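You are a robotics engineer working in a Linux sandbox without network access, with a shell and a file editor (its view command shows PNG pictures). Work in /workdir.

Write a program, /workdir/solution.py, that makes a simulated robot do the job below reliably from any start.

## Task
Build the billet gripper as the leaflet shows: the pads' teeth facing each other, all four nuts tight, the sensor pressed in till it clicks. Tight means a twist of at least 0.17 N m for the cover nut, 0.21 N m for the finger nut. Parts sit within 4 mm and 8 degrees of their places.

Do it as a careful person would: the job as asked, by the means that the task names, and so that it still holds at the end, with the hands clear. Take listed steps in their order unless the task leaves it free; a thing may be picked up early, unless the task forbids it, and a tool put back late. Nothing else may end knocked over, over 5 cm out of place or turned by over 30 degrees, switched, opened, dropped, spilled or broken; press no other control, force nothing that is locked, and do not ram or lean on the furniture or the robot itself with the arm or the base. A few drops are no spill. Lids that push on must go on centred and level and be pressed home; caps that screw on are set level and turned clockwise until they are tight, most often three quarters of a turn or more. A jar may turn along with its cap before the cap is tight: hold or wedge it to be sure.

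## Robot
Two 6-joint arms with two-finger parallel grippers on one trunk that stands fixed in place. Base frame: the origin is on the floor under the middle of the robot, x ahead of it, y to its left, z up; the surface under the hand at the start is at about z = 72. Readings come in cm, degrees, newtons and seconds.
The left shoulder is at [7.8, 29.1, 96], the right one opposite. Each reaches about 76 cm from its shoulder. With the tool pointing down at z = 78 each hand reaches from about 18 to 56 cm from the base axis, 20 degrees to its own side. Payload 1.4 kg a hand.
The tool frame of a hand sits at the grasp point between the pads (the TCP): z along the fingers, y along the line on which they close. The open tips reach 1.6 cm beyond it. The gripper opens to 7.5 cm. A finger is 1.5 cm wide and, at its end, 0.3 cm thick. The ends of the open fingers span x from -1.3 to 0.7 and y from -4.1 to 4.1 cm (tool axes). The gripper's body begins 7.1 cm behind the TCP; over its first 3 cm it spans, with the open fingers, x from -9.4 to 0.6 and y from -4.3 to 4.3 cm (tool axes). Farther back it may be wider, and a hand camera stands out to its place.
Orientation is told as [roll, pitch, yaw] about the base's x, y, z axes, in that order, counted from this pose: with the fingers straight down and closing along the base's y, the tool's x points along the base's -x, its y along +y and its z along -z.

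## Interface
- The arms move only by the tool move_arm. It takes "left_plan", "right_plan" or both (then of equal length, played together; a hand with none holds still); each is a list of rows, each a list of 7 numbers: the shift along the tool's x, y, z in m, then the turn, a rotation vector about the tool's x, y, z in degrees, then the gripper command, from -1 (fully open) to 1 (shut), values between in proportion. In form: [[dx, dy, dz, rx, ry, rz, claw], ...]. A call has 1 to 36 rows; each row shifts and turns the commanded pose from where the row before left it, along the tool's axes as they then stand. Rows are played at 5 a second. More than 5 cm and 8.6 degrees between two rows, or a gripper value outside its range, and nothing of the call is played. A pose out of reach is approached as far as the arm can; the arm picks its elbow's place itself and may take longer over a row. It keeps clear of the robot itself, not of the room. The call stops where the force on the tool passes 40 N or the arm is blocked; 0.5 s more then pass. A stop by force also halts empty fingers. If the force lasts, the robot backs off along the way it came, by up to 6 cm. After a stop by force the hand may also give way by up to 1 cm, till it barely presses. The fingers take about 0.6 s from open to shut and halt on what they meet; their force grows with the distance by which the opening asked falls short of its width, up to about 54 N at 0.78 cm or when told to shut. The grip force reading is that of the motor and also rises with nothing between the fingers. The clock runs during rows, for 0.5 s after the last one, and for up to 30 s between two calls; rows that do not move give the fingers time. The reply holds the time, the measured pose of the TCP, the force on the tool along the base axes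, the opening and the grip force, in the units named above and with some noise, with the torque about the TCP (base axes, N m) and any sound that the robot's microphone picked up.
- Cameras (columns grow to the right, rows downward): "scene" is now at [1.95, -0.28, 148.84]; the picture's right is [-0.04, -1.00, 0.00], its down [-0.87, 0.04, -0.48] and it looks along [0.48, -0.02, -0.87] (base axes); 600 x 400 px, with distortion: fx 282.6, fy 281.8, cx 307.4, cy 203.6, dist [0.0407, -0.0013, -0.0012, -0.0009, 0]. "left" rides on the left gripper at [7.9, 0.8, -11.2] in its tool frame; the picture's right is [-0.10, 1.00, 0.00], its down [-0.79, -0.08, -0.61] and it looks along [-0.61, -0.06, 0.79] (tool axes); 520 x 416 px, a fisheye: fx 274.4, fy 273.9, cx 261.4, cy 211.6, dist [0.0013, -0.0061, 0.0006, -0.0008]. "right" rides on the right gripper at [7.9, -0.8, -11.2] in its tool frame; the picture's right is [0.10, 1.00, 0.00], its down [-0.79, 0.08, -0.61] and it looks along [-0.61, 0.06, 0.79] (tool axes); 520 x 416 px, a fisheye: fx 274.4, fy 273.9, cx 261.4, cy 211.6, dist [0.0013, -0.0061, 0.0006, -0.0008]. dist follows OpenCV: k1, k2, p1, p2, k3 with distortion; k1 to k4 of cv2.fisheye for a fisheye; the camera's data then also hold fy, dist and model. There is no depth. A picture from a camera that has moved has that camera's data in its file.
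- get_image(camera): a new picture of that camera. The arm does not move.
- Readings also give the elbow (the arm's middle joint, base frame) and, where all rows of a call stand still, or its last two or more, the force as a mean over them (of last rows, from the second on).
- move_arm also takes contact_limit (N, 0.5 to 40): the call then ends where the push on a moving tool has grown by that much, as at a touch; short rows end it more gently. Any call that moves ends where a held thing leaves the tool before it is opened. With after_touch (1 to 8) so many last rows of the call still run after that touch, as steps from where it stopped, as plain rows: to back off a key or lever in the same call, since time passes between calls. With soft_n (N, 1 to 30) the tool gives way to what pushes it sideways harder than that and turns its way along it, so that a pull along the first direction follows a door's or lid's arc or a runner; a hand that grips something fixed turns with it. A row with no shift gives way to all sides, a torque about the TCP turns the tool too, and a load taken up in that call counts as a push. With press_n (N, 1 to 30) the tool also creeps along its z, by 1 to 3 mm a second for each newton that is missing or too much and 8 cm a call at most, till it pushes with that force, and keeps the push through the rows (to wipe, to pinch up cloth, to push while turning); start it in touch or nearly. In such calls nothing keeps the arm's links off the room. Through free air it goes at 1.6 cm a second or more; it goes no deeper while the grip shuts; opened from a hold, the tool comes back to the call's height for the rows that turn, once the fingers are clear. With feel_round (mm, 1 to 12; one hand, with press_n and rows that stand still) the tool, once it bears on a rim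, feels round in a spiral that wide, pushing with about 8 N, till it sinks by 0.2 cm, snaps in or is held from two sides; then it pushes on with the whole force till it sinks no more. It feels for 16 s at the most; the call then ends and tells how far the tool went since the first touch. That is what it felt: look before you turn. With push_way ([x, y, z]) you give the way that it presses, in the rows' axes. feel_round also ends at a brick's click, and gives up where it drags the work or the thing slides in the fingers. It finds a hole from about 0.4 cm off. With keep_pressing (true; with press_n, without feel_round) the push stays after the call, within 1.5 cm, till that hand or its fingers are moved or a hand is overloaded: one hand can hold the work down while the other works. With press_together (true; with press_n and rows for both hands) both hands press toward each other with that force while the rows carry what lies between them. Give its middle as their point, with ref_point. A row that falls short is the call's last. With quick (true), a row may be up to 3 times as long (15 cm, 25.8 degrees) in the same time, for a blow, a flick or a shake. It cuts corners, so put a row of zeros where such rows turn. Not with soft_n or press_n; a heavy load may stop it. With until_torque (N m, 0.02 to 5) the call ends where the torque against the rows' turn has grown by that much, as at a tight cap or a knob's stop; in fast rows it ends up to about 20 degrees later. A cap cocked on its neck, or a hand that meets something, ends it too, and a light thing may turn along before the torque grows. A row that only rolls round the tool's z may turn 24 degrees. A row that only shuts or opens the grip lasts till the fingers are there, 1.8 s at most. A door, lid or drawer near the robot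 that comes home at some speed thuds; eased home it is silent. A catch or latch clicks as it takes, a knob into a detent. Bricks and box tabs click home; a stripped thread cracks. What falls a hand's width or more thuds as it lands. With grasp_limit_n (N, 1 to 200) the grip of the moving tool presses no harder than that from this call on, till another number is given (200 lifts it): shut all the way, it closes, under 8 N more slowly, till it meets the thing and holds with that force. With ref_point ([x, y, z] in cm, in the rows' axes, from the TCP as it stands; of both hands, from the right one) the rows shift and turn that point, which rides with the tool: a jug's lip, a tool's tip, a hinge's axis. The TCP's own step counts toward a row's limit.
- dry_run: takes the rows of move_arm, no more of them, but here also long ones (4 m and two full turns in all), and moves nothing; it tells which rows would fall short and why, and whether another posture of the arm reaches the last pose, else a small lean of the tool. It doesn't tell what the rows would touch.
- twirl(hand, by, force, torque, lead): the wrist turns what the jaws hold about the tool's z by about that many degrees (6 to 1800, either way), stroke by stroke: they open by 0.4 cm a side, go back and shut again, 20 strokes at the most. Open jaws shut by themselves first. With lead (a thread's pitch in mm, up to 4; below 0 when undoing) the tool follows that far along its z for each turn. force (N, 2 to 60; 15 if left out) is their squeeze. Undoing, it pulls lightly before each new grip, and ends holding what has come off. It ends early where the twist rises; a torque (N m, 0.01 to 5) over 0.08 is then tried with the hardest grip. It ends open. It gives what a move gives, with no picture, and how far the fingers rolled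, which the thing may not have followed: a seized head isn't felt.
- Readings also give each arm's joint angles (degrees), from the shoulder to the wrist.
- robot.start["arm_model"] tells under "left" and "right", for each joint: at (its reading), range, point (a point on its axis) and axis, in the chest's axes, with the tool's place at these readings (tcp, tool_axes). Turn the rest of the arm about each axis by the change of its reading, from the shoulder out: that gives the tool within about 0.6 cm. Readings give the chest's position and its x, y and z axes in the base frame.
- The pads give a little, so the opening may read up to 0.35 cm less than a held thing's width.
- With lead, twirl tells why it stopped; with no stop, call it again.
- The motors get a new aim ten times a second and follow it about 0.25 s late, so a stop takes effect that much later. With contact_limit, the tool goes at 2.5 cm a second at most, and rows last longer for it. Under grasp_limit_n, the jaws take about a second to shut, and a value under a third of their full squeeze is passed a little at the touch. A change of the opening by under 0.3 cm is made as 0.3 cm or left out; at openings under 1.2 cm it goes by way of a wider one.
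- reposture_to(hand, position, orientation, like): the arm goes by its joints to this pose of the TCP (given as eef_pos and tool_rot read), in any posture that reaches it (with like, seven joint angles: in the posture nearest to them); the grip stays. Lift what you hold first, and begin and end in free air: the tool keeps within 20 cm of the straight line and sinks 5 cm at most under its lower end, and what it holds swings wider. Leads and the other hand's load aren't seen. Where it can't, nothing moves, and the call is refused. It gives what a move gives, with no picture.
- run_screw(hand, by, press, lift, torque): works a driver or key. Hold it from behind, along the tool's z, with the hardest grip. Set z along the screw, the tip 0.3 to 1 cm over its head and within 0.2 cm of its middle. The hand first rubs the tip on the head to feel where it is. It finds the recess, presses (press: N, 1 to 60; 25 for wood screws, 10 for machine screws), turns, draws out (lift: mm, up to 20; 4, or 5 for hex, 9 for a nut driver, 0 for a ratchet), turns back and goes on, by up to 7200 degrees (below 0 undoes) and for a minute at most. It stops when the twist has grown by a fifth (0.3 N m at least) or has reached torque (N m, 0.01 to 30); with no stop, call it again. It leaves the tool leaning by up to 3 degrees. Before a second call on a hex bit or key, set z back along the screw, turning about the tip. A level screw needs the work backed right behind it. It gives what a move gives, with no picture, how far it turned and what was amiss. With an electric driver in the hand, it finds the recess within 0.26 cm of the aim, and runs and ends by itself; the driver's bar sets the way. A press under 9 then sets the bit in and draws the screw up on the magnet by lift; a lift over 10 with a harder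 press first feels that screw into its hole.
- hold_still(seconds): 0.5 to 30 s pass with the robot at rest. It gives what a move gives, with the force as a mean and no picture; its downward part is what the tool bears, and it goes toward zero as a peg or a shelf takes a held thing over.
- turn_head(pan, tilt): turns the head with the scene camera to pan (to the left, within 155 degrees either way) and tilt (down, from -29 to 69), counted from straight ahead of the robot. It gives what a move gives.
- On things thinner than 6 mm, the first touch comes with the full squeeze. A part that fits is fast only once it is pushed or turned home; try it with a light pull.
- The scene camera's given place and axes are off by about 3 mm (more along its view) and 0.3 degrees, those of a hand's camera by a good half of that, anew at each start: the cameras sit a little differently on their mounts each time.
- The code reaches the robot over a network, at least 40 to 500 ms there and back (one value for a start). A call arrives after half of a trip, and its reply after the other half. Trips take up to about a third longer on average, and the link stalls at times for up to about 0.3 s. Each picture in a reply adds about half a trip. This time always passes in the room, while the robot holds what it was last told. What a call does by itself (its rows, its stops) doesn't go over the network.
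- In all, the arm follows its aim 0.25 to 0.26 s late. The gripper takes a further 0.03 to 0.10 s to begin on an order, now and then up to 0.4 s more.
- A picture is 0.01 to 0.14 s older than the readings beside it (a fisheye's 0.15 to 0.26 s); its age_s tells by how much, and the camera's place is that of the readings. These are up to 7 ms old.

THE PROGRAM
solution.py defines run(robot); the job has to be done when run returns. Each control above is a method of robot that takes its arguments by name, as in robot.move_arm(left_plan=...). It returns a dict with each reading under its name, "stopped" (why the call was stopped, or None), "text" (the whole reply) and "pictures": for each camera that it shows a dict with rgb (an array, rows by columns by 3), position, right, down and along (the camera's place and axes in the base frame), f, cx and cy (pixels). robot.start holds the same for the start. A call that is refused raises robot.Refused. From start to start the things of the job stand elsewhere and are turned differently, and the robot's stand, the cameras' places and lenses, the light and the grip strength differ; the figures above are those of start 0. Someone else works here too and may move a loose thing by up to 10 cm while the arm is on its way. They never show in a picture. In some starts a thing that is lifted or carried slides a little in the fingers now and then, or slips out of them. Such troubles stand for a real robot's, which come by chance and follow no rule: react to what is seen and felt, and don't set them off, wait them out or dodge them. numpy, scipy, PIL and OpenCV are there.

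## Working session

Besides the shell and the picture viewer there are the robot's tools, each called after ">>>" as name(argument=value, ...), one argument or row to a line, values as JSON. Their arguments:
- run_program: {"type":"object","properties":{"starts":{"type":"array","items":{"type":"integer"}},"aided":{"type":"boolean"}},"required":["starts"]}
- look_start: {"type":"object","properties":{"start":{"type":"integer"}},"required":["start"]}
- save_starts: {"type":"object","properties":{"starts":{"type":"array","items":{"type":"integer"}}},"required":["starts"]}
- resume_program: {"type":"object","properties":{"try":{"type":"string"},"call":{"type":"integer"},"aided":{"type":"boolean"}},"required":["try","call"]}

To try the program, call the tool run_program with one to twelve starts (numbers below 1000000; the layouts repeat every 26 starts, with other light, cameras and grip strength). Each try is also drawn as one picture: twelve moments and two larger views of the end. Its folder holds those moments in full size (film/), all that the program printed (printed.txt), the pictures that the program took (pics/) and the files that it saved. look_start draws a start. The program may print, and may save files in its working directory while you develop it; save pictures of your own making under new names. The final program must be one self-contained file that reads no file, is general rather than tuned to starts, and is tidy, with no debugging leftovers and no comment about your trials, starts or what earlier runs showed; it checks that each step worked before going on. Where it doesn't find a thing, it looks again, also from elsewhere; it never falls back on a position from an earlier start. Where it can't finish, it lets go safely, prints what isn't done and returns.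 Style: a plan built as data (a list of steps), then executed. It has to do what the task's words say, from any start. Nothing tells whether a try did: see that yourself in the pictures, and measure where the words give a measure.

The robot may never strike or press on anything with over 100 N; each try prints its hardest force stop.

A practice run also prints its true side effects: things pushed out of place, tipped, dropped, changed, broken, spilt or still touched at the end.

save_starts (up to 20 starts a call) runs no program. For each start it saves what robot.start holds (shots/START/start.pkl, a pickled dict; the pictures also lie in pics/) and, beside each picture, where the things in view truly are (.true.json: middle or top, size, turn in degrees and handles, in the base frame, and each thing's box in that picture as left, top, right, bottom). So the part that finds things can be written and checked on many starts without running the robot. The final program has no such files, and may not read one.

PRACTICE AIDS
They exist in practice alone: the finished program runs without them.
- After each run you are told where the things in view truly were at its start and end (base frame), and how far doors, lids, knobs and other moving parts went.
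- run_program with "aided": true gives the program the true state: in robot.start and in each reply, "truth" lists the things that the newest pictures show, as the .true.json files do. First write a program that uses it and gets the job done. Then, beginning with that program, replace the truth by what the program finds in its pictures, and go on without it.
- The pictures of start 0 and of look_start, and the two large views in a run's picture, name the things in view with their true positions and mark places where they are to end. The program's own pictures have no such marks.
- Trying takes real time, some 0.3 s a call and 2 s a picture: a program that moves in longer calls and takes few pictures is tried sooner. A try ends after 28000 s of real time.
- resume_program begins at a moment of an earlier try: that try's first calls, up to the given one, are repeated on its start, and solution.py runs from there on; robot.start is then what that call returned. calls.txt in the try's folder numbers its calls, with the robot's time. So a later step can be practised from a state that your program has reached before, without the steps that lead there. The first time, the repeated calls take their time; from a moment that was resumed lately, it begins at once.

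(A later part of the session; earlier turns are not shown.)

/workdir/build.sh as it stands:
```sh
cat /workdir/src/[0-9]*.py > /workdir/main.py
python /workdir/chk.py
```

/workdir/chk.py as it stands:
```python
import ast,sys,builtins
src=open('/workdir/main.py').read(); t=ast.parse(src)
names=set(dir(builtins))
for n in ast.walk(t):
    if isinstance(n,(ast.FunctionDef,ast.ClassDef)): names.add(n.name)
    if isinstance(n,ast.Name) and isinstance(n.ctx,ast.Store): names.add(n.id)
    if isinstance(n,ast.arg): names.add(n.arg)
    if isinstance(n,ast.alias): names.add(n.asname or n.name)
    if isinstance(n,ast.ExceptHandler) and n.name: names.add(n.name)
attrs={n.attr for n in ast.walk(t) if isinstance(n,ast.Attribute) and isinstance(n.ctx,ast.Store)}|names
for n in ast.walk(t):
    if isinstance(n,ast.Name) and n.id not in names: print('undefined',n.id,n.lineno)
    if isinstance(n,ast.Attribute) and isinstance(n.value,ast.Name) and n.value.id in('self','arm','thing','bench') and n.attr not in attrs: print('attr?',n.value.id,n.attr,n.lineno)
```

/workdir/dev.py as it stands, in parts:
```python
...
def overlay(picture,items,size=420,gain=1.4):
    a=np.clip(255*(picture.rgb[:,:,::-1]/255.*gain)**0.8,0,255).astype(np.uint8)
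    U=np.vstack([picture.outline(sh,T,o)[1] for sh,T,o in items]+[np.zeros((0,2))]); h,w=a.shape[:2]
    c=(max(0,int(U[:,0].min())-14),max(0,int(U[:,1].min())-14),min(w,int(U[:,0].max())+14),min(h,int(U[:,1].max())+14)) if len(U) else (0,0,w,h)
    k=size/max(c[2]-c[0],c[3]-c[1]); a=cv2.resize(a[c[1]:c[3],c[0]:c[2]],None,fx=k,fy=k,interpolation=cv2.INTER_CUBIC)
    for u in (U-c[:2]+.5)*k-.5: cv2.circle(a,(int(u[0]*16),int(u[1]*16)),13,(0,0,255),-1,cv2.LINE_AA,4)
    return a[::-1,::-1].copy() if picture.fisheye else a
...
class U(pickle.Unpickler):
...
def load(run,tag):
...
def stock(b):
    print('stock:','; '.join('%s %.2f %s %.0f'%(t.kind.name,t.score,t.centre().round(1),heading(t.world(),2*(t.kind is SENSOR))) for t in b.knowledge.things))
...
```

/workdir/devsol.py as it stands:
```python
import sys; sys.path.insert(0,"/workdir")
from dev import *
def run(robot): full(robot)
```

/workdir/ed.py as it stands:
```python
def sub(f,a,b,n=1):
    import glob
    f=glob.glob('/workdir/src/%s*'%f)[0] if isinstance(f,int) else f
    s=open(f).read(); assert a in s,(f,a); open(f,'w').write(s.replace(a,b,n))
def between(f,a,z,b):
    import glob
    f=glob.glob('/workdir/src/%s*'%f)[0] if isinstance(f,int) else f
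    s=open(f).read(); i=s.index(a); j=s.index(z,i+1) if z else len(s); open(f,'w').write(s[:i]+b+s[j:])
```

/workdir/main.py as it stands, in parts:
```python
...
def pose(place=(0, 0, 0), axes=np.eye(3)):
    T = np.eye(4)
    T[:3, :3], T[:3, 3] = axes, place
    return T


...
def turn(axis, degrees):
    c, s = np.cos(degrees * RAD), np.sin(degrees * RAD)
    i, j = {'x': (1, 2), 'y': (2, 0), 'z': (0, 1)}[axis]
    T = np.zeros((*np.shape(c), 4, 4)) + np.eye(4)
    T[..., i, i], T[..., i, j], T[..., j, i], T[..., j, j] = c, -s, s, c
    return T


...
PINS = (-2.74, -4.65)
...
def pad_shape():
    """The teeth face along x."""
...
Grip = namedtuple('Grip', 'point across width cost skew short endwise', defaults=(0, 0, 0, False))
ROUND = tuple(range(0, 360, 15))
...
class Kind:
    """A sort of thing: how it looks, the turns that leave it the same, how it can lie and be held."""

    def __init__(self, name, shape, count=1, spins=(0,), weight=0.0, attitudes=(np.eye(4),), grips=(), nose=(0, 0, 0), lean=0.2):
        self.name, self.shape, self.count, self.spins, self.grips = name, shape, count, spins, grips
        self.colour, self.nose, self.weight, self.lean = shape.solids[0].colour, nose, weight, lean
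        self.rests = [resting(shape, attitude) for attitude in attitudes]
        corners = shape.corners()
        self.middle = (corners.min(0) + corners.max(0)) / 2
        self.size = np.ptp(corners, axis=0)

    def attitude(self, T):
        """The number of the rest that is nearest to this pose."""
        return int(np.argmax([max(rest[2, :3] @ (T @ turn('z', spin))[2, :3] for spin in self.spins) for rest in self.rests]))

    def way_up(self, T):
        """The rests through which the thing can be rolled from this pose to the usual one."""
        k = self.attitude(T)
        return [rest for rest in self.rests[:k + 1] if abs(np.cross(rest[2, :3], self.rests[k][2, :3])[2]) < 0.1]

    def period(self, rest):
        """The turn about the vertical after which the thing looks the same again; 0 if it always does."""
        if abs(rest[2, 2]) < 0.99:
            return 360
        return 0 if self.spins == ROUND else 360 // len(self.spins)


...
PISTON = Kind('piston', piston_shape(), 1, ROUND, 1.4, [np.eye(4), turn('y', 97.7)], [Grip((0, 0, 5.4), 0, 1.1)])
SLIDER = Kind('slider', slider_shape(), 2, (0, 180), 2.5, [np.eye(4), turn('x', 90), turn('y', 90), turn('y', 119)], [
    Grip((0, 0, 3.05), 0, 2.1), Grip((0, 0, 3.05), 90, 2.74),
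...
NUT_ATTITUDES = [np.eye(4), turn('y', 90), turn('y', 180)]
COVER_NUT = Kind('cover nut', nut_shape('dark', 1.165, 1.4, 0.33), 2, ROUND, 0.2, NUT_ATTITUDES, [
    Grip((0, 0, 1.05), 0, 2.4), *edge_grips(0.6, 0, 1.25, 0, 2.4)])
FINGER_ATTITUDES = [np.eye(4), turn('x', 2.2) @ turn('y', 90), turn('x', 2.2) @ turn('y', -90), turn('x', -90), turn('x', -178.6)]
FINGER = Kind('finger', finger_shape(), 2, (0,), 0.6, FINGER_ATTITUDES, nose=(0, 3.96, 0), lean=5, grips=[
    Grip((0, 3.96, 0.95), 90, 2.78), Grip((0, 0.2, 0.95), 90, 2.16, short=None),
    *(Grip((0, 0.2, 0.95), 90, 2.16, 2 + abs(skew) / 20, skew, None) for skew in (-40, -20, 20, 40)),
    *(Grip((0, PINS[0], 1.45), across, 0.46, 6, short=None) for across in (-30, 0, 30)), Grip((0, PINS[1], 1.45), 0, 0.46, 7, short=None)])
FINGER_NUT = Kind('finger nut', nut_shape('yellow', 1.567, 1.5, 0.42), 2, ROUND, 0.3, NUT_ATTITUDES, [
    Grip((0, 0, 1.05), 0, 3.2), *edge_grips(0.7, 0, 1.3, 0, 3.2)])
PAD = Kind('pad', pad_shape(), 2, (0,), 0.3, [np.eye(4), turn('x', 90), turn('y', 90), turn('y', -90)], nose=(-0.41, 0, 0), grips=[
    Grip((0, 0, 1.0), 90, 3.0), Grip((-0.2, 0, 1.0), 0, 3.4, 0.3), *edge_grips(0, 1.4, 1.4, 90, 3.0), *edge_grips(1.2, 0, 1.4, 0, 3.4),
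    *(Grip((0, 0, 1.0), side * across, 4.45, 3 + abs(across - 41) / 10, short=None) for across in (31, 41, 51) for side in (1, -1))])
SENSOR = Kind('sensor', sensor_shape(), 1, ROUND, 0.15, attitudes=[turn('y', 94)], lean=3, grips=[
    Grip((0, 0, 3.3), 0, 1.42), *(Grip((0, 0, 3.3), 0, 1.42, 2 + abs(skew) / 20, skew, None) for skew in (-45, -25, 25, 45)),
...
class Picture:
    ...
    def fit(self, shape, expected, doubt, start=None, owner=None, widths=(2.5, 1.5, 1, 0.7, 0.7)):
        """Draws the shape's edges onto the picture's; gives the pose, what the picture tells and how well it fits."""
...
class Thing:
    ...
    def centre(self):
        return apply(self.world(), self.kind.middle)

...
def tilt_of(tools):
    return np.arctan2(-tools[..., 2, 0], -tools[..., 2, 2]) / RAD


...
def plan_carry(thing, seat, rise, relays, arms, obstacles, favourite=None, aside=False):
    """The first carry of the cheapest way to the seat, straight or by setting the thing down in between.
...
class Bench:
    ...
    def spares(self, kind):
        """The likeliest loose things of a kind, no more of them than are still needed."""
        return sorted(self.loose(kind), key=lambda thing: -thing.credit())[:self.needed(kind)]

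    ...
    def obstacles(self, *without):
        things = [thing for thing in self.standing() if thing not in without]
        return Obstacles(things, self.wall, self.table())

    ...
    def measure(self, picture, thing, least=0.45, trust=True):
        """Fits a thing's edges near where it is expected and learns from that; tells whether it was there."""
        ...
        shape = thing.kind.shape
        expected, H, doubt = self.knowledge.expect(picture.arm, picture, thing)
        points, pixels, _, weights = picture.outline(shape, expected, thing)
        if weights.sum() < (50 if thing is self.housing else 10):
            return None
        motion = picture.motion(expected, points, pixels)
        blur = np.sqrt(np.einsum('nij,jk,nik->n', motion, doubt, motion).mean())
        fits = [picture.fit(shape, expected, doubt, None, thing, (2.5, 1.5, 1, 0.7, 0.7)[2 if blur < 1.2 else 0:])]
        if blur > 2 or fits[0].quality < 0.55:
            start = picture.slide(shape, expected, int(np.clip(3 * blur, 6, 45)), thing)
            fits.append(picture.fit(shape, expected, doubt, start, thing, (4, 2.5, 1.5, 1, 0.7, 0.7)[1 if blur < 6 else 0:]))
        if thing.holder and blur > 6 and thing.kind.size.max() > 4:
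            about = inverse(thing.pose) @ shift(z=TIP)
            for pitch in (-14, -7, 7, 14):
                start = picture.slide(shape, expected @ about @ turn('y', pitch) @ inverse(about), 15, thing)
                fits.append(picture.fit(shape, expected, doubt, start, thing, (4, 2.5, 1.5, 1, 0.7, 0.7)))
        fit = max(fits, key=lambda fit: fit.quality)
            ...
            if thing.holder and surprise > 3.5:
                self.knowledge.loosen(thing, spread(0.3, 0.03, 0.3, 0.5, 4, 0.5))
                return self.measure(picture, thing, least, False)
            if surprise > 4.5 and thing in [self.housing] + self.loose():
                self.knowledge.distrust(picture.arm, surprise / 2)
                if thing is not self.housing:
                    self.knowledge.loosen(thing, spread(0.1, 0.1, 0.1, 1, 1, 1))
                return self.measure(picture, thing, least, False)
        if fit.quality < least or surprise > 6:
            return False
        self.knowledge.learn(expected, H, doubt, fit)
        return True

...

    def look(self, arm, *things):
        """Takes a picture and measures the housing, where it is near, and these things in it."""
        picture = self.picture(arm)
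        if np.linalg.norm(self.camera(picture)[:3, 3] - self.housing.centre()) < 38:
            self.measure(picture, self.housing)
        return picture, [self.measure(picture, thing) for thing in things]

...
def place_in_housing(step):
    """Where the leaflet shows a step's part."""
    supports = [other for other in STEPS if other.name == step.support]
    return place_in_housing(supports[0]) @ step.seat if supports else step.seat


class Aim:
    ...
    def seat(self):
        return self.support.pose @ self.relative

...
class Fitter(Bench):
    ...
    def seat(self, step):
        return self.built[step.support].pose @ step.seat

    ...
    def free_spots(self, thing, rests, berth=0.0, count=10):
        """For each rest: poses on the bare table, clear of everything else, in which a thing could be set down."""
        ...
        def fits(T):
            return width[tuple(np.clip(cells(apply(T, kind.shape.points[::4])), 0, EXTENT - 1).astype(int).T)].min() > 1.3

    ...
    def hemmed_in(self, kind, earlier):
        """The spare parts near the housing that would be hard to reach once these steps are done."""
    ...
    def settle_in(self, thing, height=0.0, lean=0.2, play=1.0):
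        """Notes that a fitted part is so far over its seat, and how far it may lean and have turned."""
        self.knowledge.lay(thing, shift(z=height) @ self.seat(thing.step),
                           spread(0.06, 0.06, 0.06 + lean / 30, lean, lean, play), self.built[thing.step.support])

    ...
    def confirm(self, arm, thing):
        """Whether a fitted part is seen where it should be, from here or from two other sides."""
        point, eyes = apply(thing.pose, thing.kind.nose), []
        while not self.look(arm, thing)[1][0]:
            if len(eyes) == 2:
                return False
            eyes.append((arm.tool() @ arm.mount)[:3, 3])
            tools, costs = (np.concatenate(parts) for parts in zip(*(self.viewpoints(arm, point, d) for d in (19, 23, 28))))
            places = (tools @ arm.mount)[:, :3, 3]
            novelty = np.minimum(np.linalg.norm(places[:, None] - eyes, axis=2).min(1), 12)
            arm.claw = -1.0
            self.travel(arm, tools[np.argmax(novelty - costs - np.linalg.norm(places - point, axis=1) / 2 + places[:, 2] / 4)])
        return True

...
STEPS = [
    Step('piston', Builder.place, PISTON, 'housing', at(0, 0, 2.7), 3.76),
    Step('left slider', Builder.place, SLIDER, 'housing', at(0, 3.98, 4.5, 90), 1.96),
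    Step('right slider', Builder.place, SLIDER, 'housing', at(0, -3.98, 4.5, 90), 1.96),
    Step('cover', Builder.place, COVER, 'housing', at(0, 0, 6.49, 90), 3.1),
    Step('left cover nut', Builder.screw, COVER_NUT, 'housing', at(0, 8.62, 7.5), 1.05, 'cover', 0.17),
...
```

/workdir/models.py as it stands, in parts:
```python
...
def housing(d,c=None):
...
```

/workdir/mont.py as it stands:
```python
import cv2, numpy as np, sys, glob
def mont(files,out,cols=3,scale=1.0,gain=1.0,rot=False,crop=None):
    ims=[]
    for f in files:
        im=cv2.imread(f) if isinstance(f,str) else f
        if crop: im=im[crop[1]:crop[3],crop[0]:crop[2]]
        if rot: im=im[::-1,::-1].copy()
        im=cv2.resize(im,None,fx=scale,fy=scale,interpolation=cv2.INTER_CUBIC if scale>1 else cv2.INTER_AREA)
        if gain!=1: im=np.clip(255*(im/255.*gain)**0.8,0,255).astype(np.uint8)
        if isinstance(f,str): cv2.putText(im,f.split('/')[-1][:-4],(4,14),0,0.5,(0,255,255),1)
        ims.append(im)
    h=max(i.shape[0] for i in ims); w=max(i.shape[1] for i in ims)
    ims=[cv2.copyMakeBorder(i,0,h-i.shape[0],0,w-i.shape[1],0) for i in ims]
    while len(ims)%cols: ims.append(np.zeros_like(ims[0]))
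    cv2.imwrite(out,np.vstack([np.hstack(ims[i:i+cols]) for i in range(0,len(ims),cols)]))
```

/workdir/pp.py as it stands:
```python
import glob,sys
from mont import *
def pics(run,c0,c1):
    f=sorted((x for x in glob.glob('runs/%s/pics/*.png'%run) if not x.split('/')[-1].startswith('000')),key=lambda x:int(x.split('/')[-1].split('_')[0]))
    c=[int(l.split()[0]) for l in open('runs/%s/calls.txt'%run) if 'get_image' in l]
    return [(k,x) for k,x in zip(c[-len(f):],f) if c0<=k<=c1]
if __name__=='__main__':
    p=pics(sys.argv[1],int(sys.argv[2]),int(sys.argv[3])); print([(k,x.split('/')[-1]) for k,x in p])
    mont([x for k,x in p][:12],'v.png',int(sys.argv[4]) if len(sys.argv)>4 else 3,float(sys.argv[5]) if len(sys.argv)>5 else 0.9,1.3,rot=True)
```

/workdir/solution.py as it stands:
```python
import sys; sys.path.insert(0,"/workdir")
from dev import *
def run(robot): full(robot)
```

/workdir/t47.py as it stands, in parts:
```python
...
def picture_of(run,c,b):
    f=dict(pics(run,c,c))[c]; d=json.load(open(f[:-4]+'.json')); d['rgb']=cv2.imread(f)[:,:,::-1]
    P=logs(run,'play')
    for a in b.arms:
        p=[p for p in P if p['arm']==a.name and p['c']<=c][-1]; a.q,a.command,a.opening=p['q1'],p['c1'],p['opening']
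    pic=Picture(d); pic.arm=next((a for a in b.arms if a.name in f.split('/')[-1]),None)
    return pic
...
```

```bash
cd /workdir; cat > t51.py <<'EOF'
# ghost test: quality of a part fitted onto its empty seat
from t47 import *
got=[]
main.trace=lambda what,*a: got.append((a[2].quality,a[4],a[2].amount)) if what=='measure' else None
G={}
for r in [r.split('/')[1] for r in sorted(glob.glob('runs/07[678]_start*'))]:
    allp=[(k,f) for k,f in pics(r,0,9999) if 'scene' not in f]
    for i,s in enumerate(STEPS):
        if not os.path.exists('runs/%s/state_%d.pkl'%(r,i)): continue
        c=U(open('runs/%s/state_%d.pkl'%(r,i),'rb')).load()[1]
        cand=[k for k,f in allp if k<=c][-1:]+([k for k,f in allp if k>c][:1] if s.support!='housing' else [])
        for k in cand:
            b=load(r,str(i)); p=picture_of(r,k,b); b.measure(p,b.housing)
            t=b.knowledge.add(s.kind,b.seat(s)); t.fitted,t.step=True,s
            h=TURNS*PITCH[s.kind] if s.kind in PITCH else 0.2 if s.kind is SENSOR else 0
            b.settle_in(t,h,max(t.kind.lean,1)); del got[:]
            b.measure(p,t,0.99)
            if got and got[-1][1]<6: G.setdefault(s.kind.name,[]).append((got[-1][0],got[-1][1],r[9:],k))
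for k,v in G.items():
    q=np.array([x[0] for x in v]); print(k,len(q),np.percentile(q,[50,90,100]),[(round(x[0],2),round(x[1],1),x[2],x[3]) for x in sorted(v)[-3:]])
EOF
time python t51.py 2>&1 | sed 's/np.float64//g'; cat t45.py
```

```text
piston 30 [0.24 0.35 0.55] [((0.36), (1.7), '101', 41), ((0.43), (3.9), '91', 41), ((0.55), (2.1), '84', 38)]
slider 57 [0.25 0.33 0.41] [((0.39), (4.3), '103', 109), ((0.41), (4.7), '96', 165), ((0.41), (4.8), '91', 130)]
cover 18 [0.4  0.47 0.47] [((0.47), (5.4), '107', 1264), ((0.47), (5.5), '92', 187), ((0.47), (5.9), '102', 205)]
cover nut 48 [0.18 0.26 0.35] [((0.3), (0.7), '99', 413), ((0.34), (1.1), '108', 339), ((0.35), (2.3), '82', 547)]
finger 93 [0.27 0.33 0.51] [((0.4), (4.1), '109', 560), ((0.41), (2.5), '106', 505), ((0.51), (4.4), '89', 621)]
finger nut 112 [0.31 0.41 0.52] [((0.5), (4.6), '92', 783), ((0.51), (4.6), '90', 734), ((0.52), (5.9), '97', 815)]
pad 100 [0.47 0.54 0.79] [((0.6), (4.6), '87', 1219), ((0.66), (1.9), '85', 916), ((0.79), (2.6), '80', 986)]
sensor 28 [0.4  0.46 0.52] [((0.48), (1.7), '98', 1090), ((0.5), (3.5), '83', 1016), ((0.52), (2.9), '92', 1081)]
from dev import *
import glob,re,collections
# qualities of the last measurement of the step's kind before each "saved k"
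Q=collections.defaultdict(list)
for run in sorted(glob.glob('runs/07[2-8]_start*')):
    if not os.path.exists(run+'/log.txt'): continue
    M=[m for m in meas(run[5:]) if not m['held']]
    for k,c in re.findall(r'== saved (\d+) at call (\d+)',open(run+'/log.txt').read()):
        k,c=int(k),int(c)
        if not k: continue
        ms=[m for m in M if m['c']<=c and m['kind']==STEPS[k-1].kind.name]
        Q[STEPS[k-1].kind.name].append((round(ms[-1]['quality'],2),run[5:],ms[-1]['c']))
for k,v in Q.items():
    v.sort(); print(k,len(v),'median',v[len(v)//2][0],[(float(a),b,c) for a,b,c in v[:5]])
real	1m43.346s
user	1m39.017s
sys	0m2.860s
```

```bash
cd /workdir; cat > t52.py <<'EOF'
from t47 import *
got=[]
main.trace=lambda what,*a: got.append(a) if what=='measure' else None
ims=[]
for r,k in (('076_start80',986),('076_start85',916),('076_start87',1219),('076_start84',38)):
  for i in ((10,11) if k>100 else (0,)):
    c=U(open('runs/%s/state_%d.pkl'%(r,i),'rb')).load()[1]
    if abs(c-k)>12: continue
    s=STEPS[i]; b=load(r,str(i)); p=picture_of(r,k,b); b.measure(p,b.housing)
    t=b.knowledge.add(s.kind,b.seat(s)); t.fitted,t.step=True,s
    b.settle_in(t,0,max(t.kind.lean,1)); b.measure(p,t,0.99); fit=got[-1][2]; print(r,i,c,k,fit.quality,fit.amount)
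    ims.append(overlay(p,[(t.kind.shape,fit.pose,t)]))
mont(ims,'v.png',4,1)
EOF
python t52.py
```

```text
076_start80 10 986 986 0.7903855981341331 7.525467500220598
076_start85 10 916 916 0.6599330088731579 31.611961101624118
076_start87 10 1219 1219 0.6046001079676321 7.712092581983452
076_start84 0 40 38 0.5525482086235847 23.88264828171849
```

View /workdir/v.png

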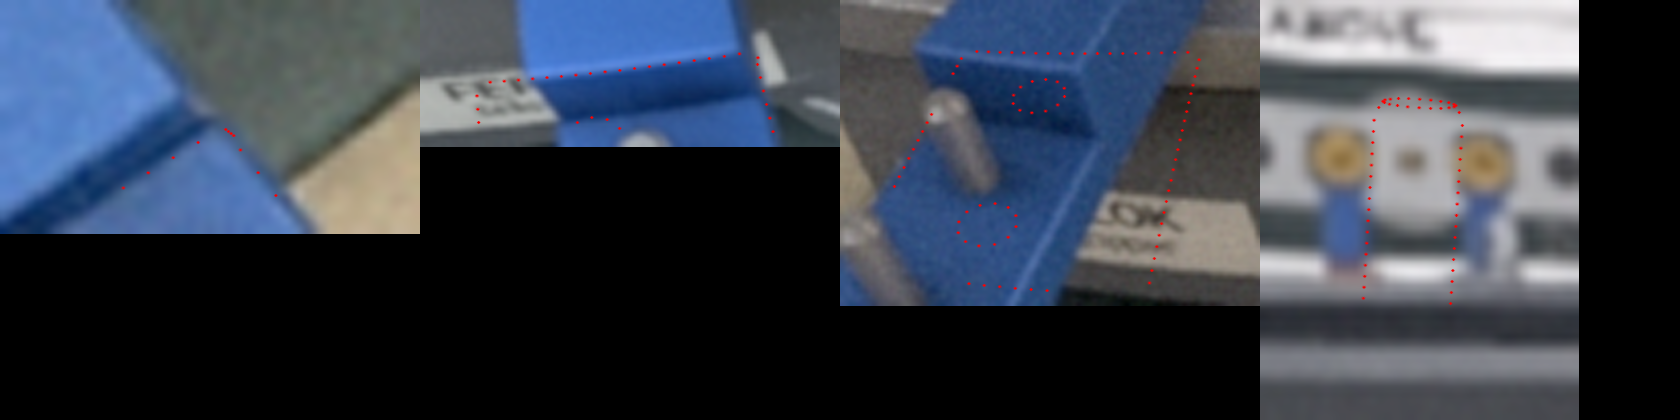

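```bash
cd /workdir; cat src/5_*; grep -n "carry finger .*-2.74\|carry finger .*-4.65" runs/07*/log.txt | cut -c1-170
```

```text
# ---------------------------------------------------------------- obstacles and grasps

def hand_points():
    """Points on the hand as x, y, z and the side of the finger that carries them; those near the tips first."""
    tips, rest = [], []
    for a, b in zip(FINGER_OUTLINE, FINGER_OUTLINE[1:]):
        near = min(a[1], b[1]) >= -3
        for x, z, thick in np.linspace(a, b, 2 + int(np.hypot(*(b - a)[:2]) / (0.4 if near else 1.2)))[1:]:
            (tips if near else rest).extend((x, side * y, z, side) for side in (1, -1) for y in (0, thick))
    rest += [(-9.4, side * y, -5.2, side) for side in (1, -1) for y in (0, 1.2, 2.45)]
    rest += [(x, y, -6.3, 0) for x in np.linspace(-9.4, 0.7, 7) for y in np.linspace(-5.2, 5.2, 7)]
    rest += [(x, y, -9.5, 0) for x in (-9.4, -4.4, 0.7) for y in (-5.2, 0, 5.2)]
    rest += [(x, y, z, 0) for z in (-12, -15, -18, -21) for x, y, _ in circle(-4.4, 0, 3.6, 0, 8)]
    rest += [(x, y, z, 0) for x, z in ((8.8, -10.5), (7, -11.9), (10.1, -12.3), (8.4, -13.6)) for y in (-1.7, 0, 1.7)]
    rest += [(x, 0, -11.6, 0) for x in (1.5, 3, 4.5, 6)]
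    return np.array(tips + rest), len(tips)


HAND, TIP_POINTS = hand_points()
SHELF = Shape()
SHELF.solid('dark', square(-15, 14.9, -42.8, 42.8, 79), square(-15, 14.9, -42.8, 42.8, 85))


class Obstacles:
    """A height map of what stands on the table."""

    CELL = 0.2

    def __init__(self, things, wall, level):
        self.heights = np.full((EXTENT * CELL / self.CELL).astype(int), level, np.float32)
        solids = [apply(thing.pose, solid.corners) for thing in things for solid in thing.kind.shape.solids]
        for corners in sorted(solids, key=lambda corners: corners[:, 2].max()):
            fill(self.heights, cells(corners, self.CELL), float(corners[:, 2].max()))
        for corners in wall:
            fill(self.heights, cells(corners, self.CELL), float(corners[:, 2].max()))
        self.grown = {}

    def above(self, points, margin):
        """How far each point is over whatever lies within the margin of it."""
        if margin not in self.grown:
            self.grown[margin] = cv2.dilate(self.heights, disc(round(margin / self.CELL)))
        i, j = np.moveaxis(np.clip(np.round(cells(points, self.CELL)).astype(int), 0, np.array(self.heights.shape) - 1), -1, 0)
        return points[..., 2] - self.grown[margin][i, j]

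    def clearance(self, tools, openings, margin=0.2, carried=np.zeros((0, 3))):
        """The least height of the hand, and of what it carries, over the obstacles, for each tool pose."""
        R, p = np.swapaxes(tools[:, :3, :3], 1, 2), tools[:, None, :3, 3]
        points = HAND[:, :3] @ R + p + HAND[:, 3:] * R[:, None, 1] * np.reshape(openings, (-1, 1, 1)) / 2
        least = np.minimum(self.above(points[:, :TIP_POINTS], margin).min(1),
                           self.above(points[:, TIP_POINTS:], margin + 0.6).min(1) - 0.3)
        return np.minimum(least, self.above(carried @ R + p, margin).min(1, initial=99))


# `tool` is the tool's pose in the thing's frame before the jaws shut, `held` the same afterwards.
Grasp = namedtuple('Grasp', 'tool held span grip')
Stop = namedtuple('Stop', 'thing tool opening')
Carry = namedtuple('Carry', 'cost arm grasp source target final')


def tilt_of(tools):
    return np.arctan2(-tools[..., 2, 0], -tools[..., 2, 2]) / RAD


def level(tools):
    """Whether the jaws close along the level, with the fingers leaning no more than the hand's shape allows."""
    return (np.abs(tools[..., 2, 1]) < 0.1) & (tilt_of(tools) > -41) & (tilt_of(tools) < 76)


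def grasps(kind, rests=None):
    """All the ways to hold a thing in these rests that keep the fingertips off the table."""
    rests, options = rests or kind.rests[:1], []
    flips = (0,) if len(kind.spins) > 1 and all(rest[2, 2] > 0.99 for rest in rests) else (0, 180)
    for grip, flip, lean in product(kind.grips, flips, range(-180, 180, 5)):
        centred = pose(grip.point) @ turn('z', grip.across) @ turn('x', 90 * grip.endwise) @ aim((0, 0, 0), flip, lean) @ shift(z=-TIP)
        span, lifts = (grip.width + 2.4 * np.sin(abs(grip.skew) * RAD)) / np.cos(grip.skew * RAD), []
        for rest in rests:
            if not level(rest @ centred):
                continue
            lifts.append(max(0.14 - apply(rest @ centred, HAND[:TIP_POINTS, :3])[:, 2].min(), 0))
            held, pivot = inverse(rest) @ shift(z=lifts[-1]) @ rest @ centred, inverse(rest) @ pose(apply(rest, grip.point))
            fingers = apply(held, HAND[:, :3] + np.outer(HAND[:, 3], (0, grip.width / 2 + 0.1, 0)))
            if lifts[-1] < 0.9 and lifts[-1] not in lifts[:-1] and not kind.shape.holds(fingers).any():
                options.append(Grasp(pivot @ turn('z', grip.skew) @ inverse(pivot) @ held, held, min(span, 5.9), grip))
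    return options


def posture_cost(arm, tools, lift, stretch=2.0, ahead=0.0):
    """How awkward these tool poses are for an arm; infinite where they, or the poses above them, are out of reach.
    Close to the body, the pose above may lie so far ahead."""
    q = arm.joints_at(shift(z=lift) @ tools)
    left = np.minimum(arm.room_at(tools), np.max([arm.room_at(shift(x, 0, lift) @ tools) for x in {0, ahead}], 0))
    cost = ((tilt_of(tools) - 15) / 35) ** 2 + stretch * ramp(q[..., 2], 70, 25) ** 2 + ((q[..., 4] - 90) / 45) ** 2 \
        + (q[..., 5] / 130) ** 2 + 2 * ramp(q[..., 3], 74, 86) ** 2 + 2 * ramp(left, 10, 2) ** 2
    return np.where(left > 2, cost, np.inf)


def site_costs(kind, sites, arm, options, obstacles, lift, seating=False):
    """For each pose of the thing and each grasp: the cost, the best equivalent pose's turn, and the jaws' opening."""
    loose = len(sites) == 1 and not seating
    spins = range(0, 360, 5) if kind.spins == ROUND and loose else kind.spins
    spins = turn('z', np.array(spins if abs(sites[0][2, 2]) > 0.9 else [0]))
    tools = np.array(sites)[:, None, None] @ spins @ np.array([grasp.tool for grasp in options])[:, None]
    cost, todo = np.full(tools.shape[:3], np.inf), level(tools)
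    cost[todo] = posture_cost(arm, tools[todo], lift, 4.0 if seating else 2.0, 1.5 * loose)
    if len(sites) > 1:
        cost[(cost > 4) | (cost > cost.min(2, keepdims=True))] = np.inf
    spans = np.broadcast_to(np.array([grasp.span for grasp in options])[:, None], cost.shape)
    openings, todo = np.zeros(cost.shape), np.isfinite(cost)
    todo[todo] = obstacles.clearance(shift(z=lift) @ tools[todo], spans[todo] + 1.6) > 0.1
    cost[~todo] = np.inf
    for slack, margin, extra in ((1.6, 0.6, 0), (1.6, 0.2, 0.4), (0.9, 0.2, 1.2), (0.45, 0, 2.0))[:3 + seating]:
        free = todo.copy()
        free[todo] = obstacles.clearance(tools[todo], spans[todo] + slack, margin) > 0.05
        cost[free] += extra
        openings[free] = spans[free] + slack
        todo &= ~free
    cost[todo] = np.inf
    best = cost.argmin(2)[..., None]
    return (np.take_along_axis(cost, best, 2)[..., 0] + [grasp.grip.cost / 2 for grasp in options],
            spins[best[..., 0]], np.take_along_axis(openings, best, 2)[..., 0])


def plan_carry(thing, seat, rise, relays, arms, obstacles, favourite=None, aside=False):
    """The first carry of the cheapest way to the seat, straight or by setting the thing down in between.
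    The relays are the poses in which it could be set down, in one list for each of its rests."""
    kind, source = thing.kind, thing.pose
    options = grasps(kind, kind.way_up(source))
    after = [grasp._replace(tool=grasp.held, span=grasp.grip.width) for grasp in options]
    starts = [site_costs(kind, [source], arm, options, obstacles, 2.5) for arm in arms]
    seated = [grasp._replace(tool=shift(z=grasp.grip.short or 0) @ grasp.tool) for grasp in after]
    ends = [site_costs(kind, [seat], arm, seated, obstacles, rise + 0.3, True) for arm in arms]
    direct = np.array([2 * end[0][0] for end in ends]) + [np.inf if grasp.grip.short is None else 0 for grasp in options]
    onward, via = direct, np.full(direct.shape, -1)
    if relays:
        batches = [batch for sites in relays for batch in np.array_split(sites, 1 + len(sites) // 20)]
        stops = [[np.concatenate(parts) for parts in zip(*(site_costs(kind, sites, arm, after, obstacles, 3.0) for sites in batches))]
                 for arm in arms]
        costs, relays = np.array([stop[0] for stop in stops]), sum(relays, [])
        for _ in range(3):
            by_relay = costs + (costs + onward[:, None]).min((0, 2))[:, None] + 3
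            via = np.where(by_relay.min(1) < direct, by_relay.argmin(1), -1)
            onward = np.minimum(direct, by_relay.min(1))
        if aside:
            onward, via = by_relay.min(1), by_relay.argmin(1)
    total = np.array([start[0][0] - 0.7 * (arm is favourite) for start, arm in zip(starts, arms)]) + onward \
        + [2 * thing.missed.count(grasp.grip) for grasp in options]
    a, g = np.unravel_index(total.argmin(), total.shape)
    if not np.isfinite(total[a, g]):
        return None

    def stop(table, site, k, grasp):
        T = site @ table[1][k, g]
        return Stop(T, T @ grasp.tool, table[2][k, g])

    k = via[a, g]
    target = stop(ends[a], seat, 0, after[g]) if k < 0 else stop(stops[a], relays[k], k, after[g])
    return Carry(total[a, g], arms[a], options[g], stop(starts[a], source, 0, options[g]), target, k < 0)



def plan_shove(thing, ways, arms, obstacles, with_thing):
    """The easiest of these ways to shove a thing, with the shut fingertips, to where it can be picked up.
    Gives the arm, the tool's pose behind the thing and the tool's way from there."""
    kind, options, best = thing.kind, grasps(thing.kind, thing.kind.way_up(thing.pose)), (np.inf, None)
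    corners = apply(thing.pose, kind.shape.corners())
    foot, height = np.r_[thing.centre()[:2], corners[:, 2].min()], min(np.ptp(corners[:, 2]), 2)
    outline = ConvexHull((corners - foot)[:, :2]).equations
    tools = np.array([aim(foot, heading, tilt) @ turn('z', roll) @ shift(z=-1.6)
                      for heading in range(-180, 180, 15) for tilt in (-30, -15, 0, 15, 30, 45, 55, 60, 65) for roll in (0, 50, -50)])
    for way in ways:
        if min(obstacles.above(corners + k * way, 0).min() for k in (0.3, 0.6, 1)) < -0.3:
            continue
        ahead = way / np.linalg.norm(way)
        after = min(site_costs(kind, [pose(way) @ thing.pose], arm, options, obstacles, 2.5)[0].min() for arm in arms) \
            + np.linalg.norm(way) / 4
        edge = 1 / (outline[:, :2] @ ahead[:2] / outline[:, 2]).max()
        for arm, behind in product(arms, (0.4, 1, 1.8, 2.6)) if after < best[0] else ():
            starts, stroke = pose(-(edge + behind) * ahead) @ tools, way + behind * ahead
            starts = starts[arm.room_at(shift(z=1) @ starts) > 2]
            lifts = 0.2 - with_thing.clearance(starts, 0, 0.2 * (behind > 0.5))
            starts[:, 2, 3] += lifts
            costs = after + 3 * lifts / height + 2 * (behind < 0.5) + sum(posture_cost(arm, pose(k * stroke) @ starts, 2) for k in (0, 1)) / 4
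            costs[(lifts > height + 0.2) | (np.min([obstacles.clearance(pose(k * stroke) @ starts, 0) for k in (0.3, 0.6, 1)], 0) < 0.1)] = np.inf
            if costs.min(initial=np.inf) < best[0]:
                best = costs.min(), (arm, starts[costs.argmin()], stroke)
    return best[1]
runs/078_start108/log.txt:4:#48 carry finger left 13.75 relay Grip(point=(0, -2.74, 1.45), across=-30, width=0.46, cost=6, skew=0, short=None, endwise=False) 40.02 40.0
runs/078_start108/log.txt:7:#67 carry finger left 14.5 relay Grip(point=(0, -2.74, 1.45), across=-30, width=0.46, cost=6, skew=0, short=None, endwise=False) 35.03 35.0
```

```bash
cd /workdir; cat > e1.py <<'EOF'
from ed import *
sub(2,"""    *(Grip((0, PINS[0], 1.45), across, 0.46, 6, short=None) for across in (-30, 0, 30)), Grip((0, PINS[1], 1.45), 0, 0.46, 7, short=None)])""",
"""    *(Grip((0, PINS[1], 1.45), across, 0.46, 7, short=None) for across in (-50, -25, 0, 25, 50))])""")
sub(2,'''    """A sort of thing: how it looks, the turns that leave it the same, how it can lie and be held."""

    def __init__(self, name, shape, count=1, spins=(0,), weight=0.0, attitudes=(np.eye(4),), grips=(), nose=(0, 0, 0), lean=0.2):
        self.name, self.shape, self.count, self.spins, self.grips = name, shape, count, spins, grips
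''','''    """A sort of thing: how it looks, the turns that leave it the same, how it can lie and be held.
    `proof` is the share of its edges that tells it from an empty seat."""

    def __init__(self, name, shape, count=1, spins=(0,), weight=0.0, attitudes=(np.eye(4),), grips=(),
                 nose=(0, 0, 0), lean=0.2, proof=0.58):
        self.name, self.shape, self.count, self.spins, self.grips, self.proof = name, shape, count, spins, grips, proof
''')
sub(2,"turn('y', 90), turn('y', 119)], [","turn('y', 90), turn('y', 119)], proof=0.46, grips=[")
sub(2,"2, ROUND, 0.2, NUT_ATTITUDES, [","2, ROUND, 0.2, NUT_ATTITUDES, proof=0.48, grips=[")
sub(2,"nose=(0, 3.96, 0), lean=5, grips=[","nose=(0, 3.96, 0), lean=5, proof=0.53, grips=[")
sub(2,"""PAD = Kind('pad', pad_shape(), 2, (0,), 0.3, [np.eye(4), turn('x', 90), turn('y', 90), turn('y', -90)], nose=(-0.41, 0, 0), grips=[""",
"""PAD_ATTITUDES = [np.eye(4), turn('x', 90), turn('y', 90), turn('y', -90)]
PAD = Kind('pad', pad_shape(), 2, (0,), 0.3, PAD_ATTITUDES, nose=(-0.41, 0, 0), proof=0.65, grips=[""")
sub(2,"attitudes=[turn('y', 94)], lean=3, grips=[","[turn('y', 94)], lean=3, proof=0.53, grips=[")
sub(6,"if blur > 2 or fits[0].quality < 0.55:","if blur > 2 or fits[0].quality < max(least, 0.55):")
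sub(6,"def look(self, arm, *things):","def look(self, arm, *things, least=0.45):")
sub(6,"return picture, [self.measure(picture, thing) for thing in things]","return picture, [self.measure(picture, thing, least) for thing in things]")
sub(7,"while not self.look(arm, thing)[1][0]:","while not self.look(arm, thing, least=thing.kind.proof)[1][0]:")
sub(6,"if fit.quality < least or surprise > 6:","if fit.quality < least or surprise > 6 or fit.amount < 8:")
EOF
python e1.py; sh build.sh; cat > t53.py <<'EOF'
from dev import *
main.trace=lambda *a:None
b=load('078_start108','0'); stock(b)
for t in b.spares(FINGER):
    step=STEPS[7]
    print(t.centre(), t in b.hemmed_in(FINGER,STEPS[:7]))
    c=plan_carry(t,b.housing.pose@place_in_housing(step),step.rise,b.free_spots(t,t.kind.way_up(t.pose),6),b.arms,b.obstacles(t),None,aside=True)
    print(c and (c.cost,c.arm.name,c.grasp.grip,tilt_of(c.source.tool),c.source.opening,c.target.opening))
EOF
python t53.py; head -12 runs/078_start108/log.txt | cut -c1-200
```

```text
stock: housing 1.00 [55.9 -6.1 76.2] -0; cover 0.86 [46.7 26.1 72.3] 12; finger nut 0.84 [ 33.5 -21.6  72.6] 0; finger nut 0.82 [ 67.4 -14.5  72.6] 0; pad 0.81 [ 44.8 -10.7  72.6] -25; pad 0.80 [ 72.5 -29.8  72.6] 18; cover nut 0.79 [39.5 -4.9 72.5] 0; piston 0.78 [56.1 17.  75.2] 0; cover nut 0.77 [ 54.6 -25.2  72.5] 0; finger 0.74 [34.2 -9.4 72.7] 7; slider 0.69 [ 46.1 -26.8  74.6] 50; finger 0.69 [67.1 14.  72.7] -168; sensor 0.69 [ 39.1 -29.   72.7] -5; block 0.62 [ 52.3 -39.1  72.9] 1; slider 0.56 [ 44.6 -48.4  74.6] 144
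[34.18 -9.43 72.7 ] False
(np.float64(3.9665591152710378), 'right', Grip(point=(0, 3.96, 0.95), across=90, width=2.78, cost=0, skew=0, short=0, endwise=False), np.float64(10.000000000000005), np.float64(4.38), np.float64(4.38))
[67.1  13.97 72.7 ] True
(np.float64(12.308776797135895), 'left', Grip(point=(0, 0.2, 0.95), across=90, width=2.16, cost=4.0, skew=40, short=None, endwise=False), np.float64(40.00000000000001), np.float64(6.433518859783193), np.float64(3.7600000000000002))
== saved 0 at call 39 time 95.4 real 62
stock: housing 1.00 [55.9 -6.1 76.2] -0; cover 0.86 [46.7 26.1 72.3] 12; finger nut 0.84 [ 33.5 -21.6  72.6] 0; finger nut 0.82 [ 67.4 -14.5  72.6] 0; pad 0.81 [ 44.8 -10.7  72.6] -25; pad 0.80 [ 72.5
#46 carry finger none
#48 carry finger left 13.75 relay Grip(point=(0, -2.74, 1.45), across=-30, width=0.46, cost=6, skew=0, short=None, endwise=False) 40.02 40.0
Trouble: the left hand does not get down to its place.
== saved t54 at call 54 time 143.1 real 143
#67 carry finger left 14.5 relay Grip(point=(0, -2.74, 1.45), across=-30, width=0.46, cost=6, skew=0, short=None, endwise=False) 35.03 35.0
#76 reach again [-0.31 -0.18 -0.77] [-0.42  0.03 -0.25] [-0.7, 0.6, 2.6]
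#81 pick miss [-0.28  0.02 -0.1   0.38  1.03 -0.23]
#82 closed 0.36 0.46
  #84 l sees finger(held) q0.58 n262 blur 2.0 surprise 6.3
  #84 l sees finger(held) q0.70 n258 blur 6.2 surprise 6.6
```

```bash
cd /workdir; cp devsol.py solution.py; rm -rf src_079; cp -r src src_079; df -h /workdir | tail -1
```

```text
/dev/vda        252G   15G   68G  18% /
```

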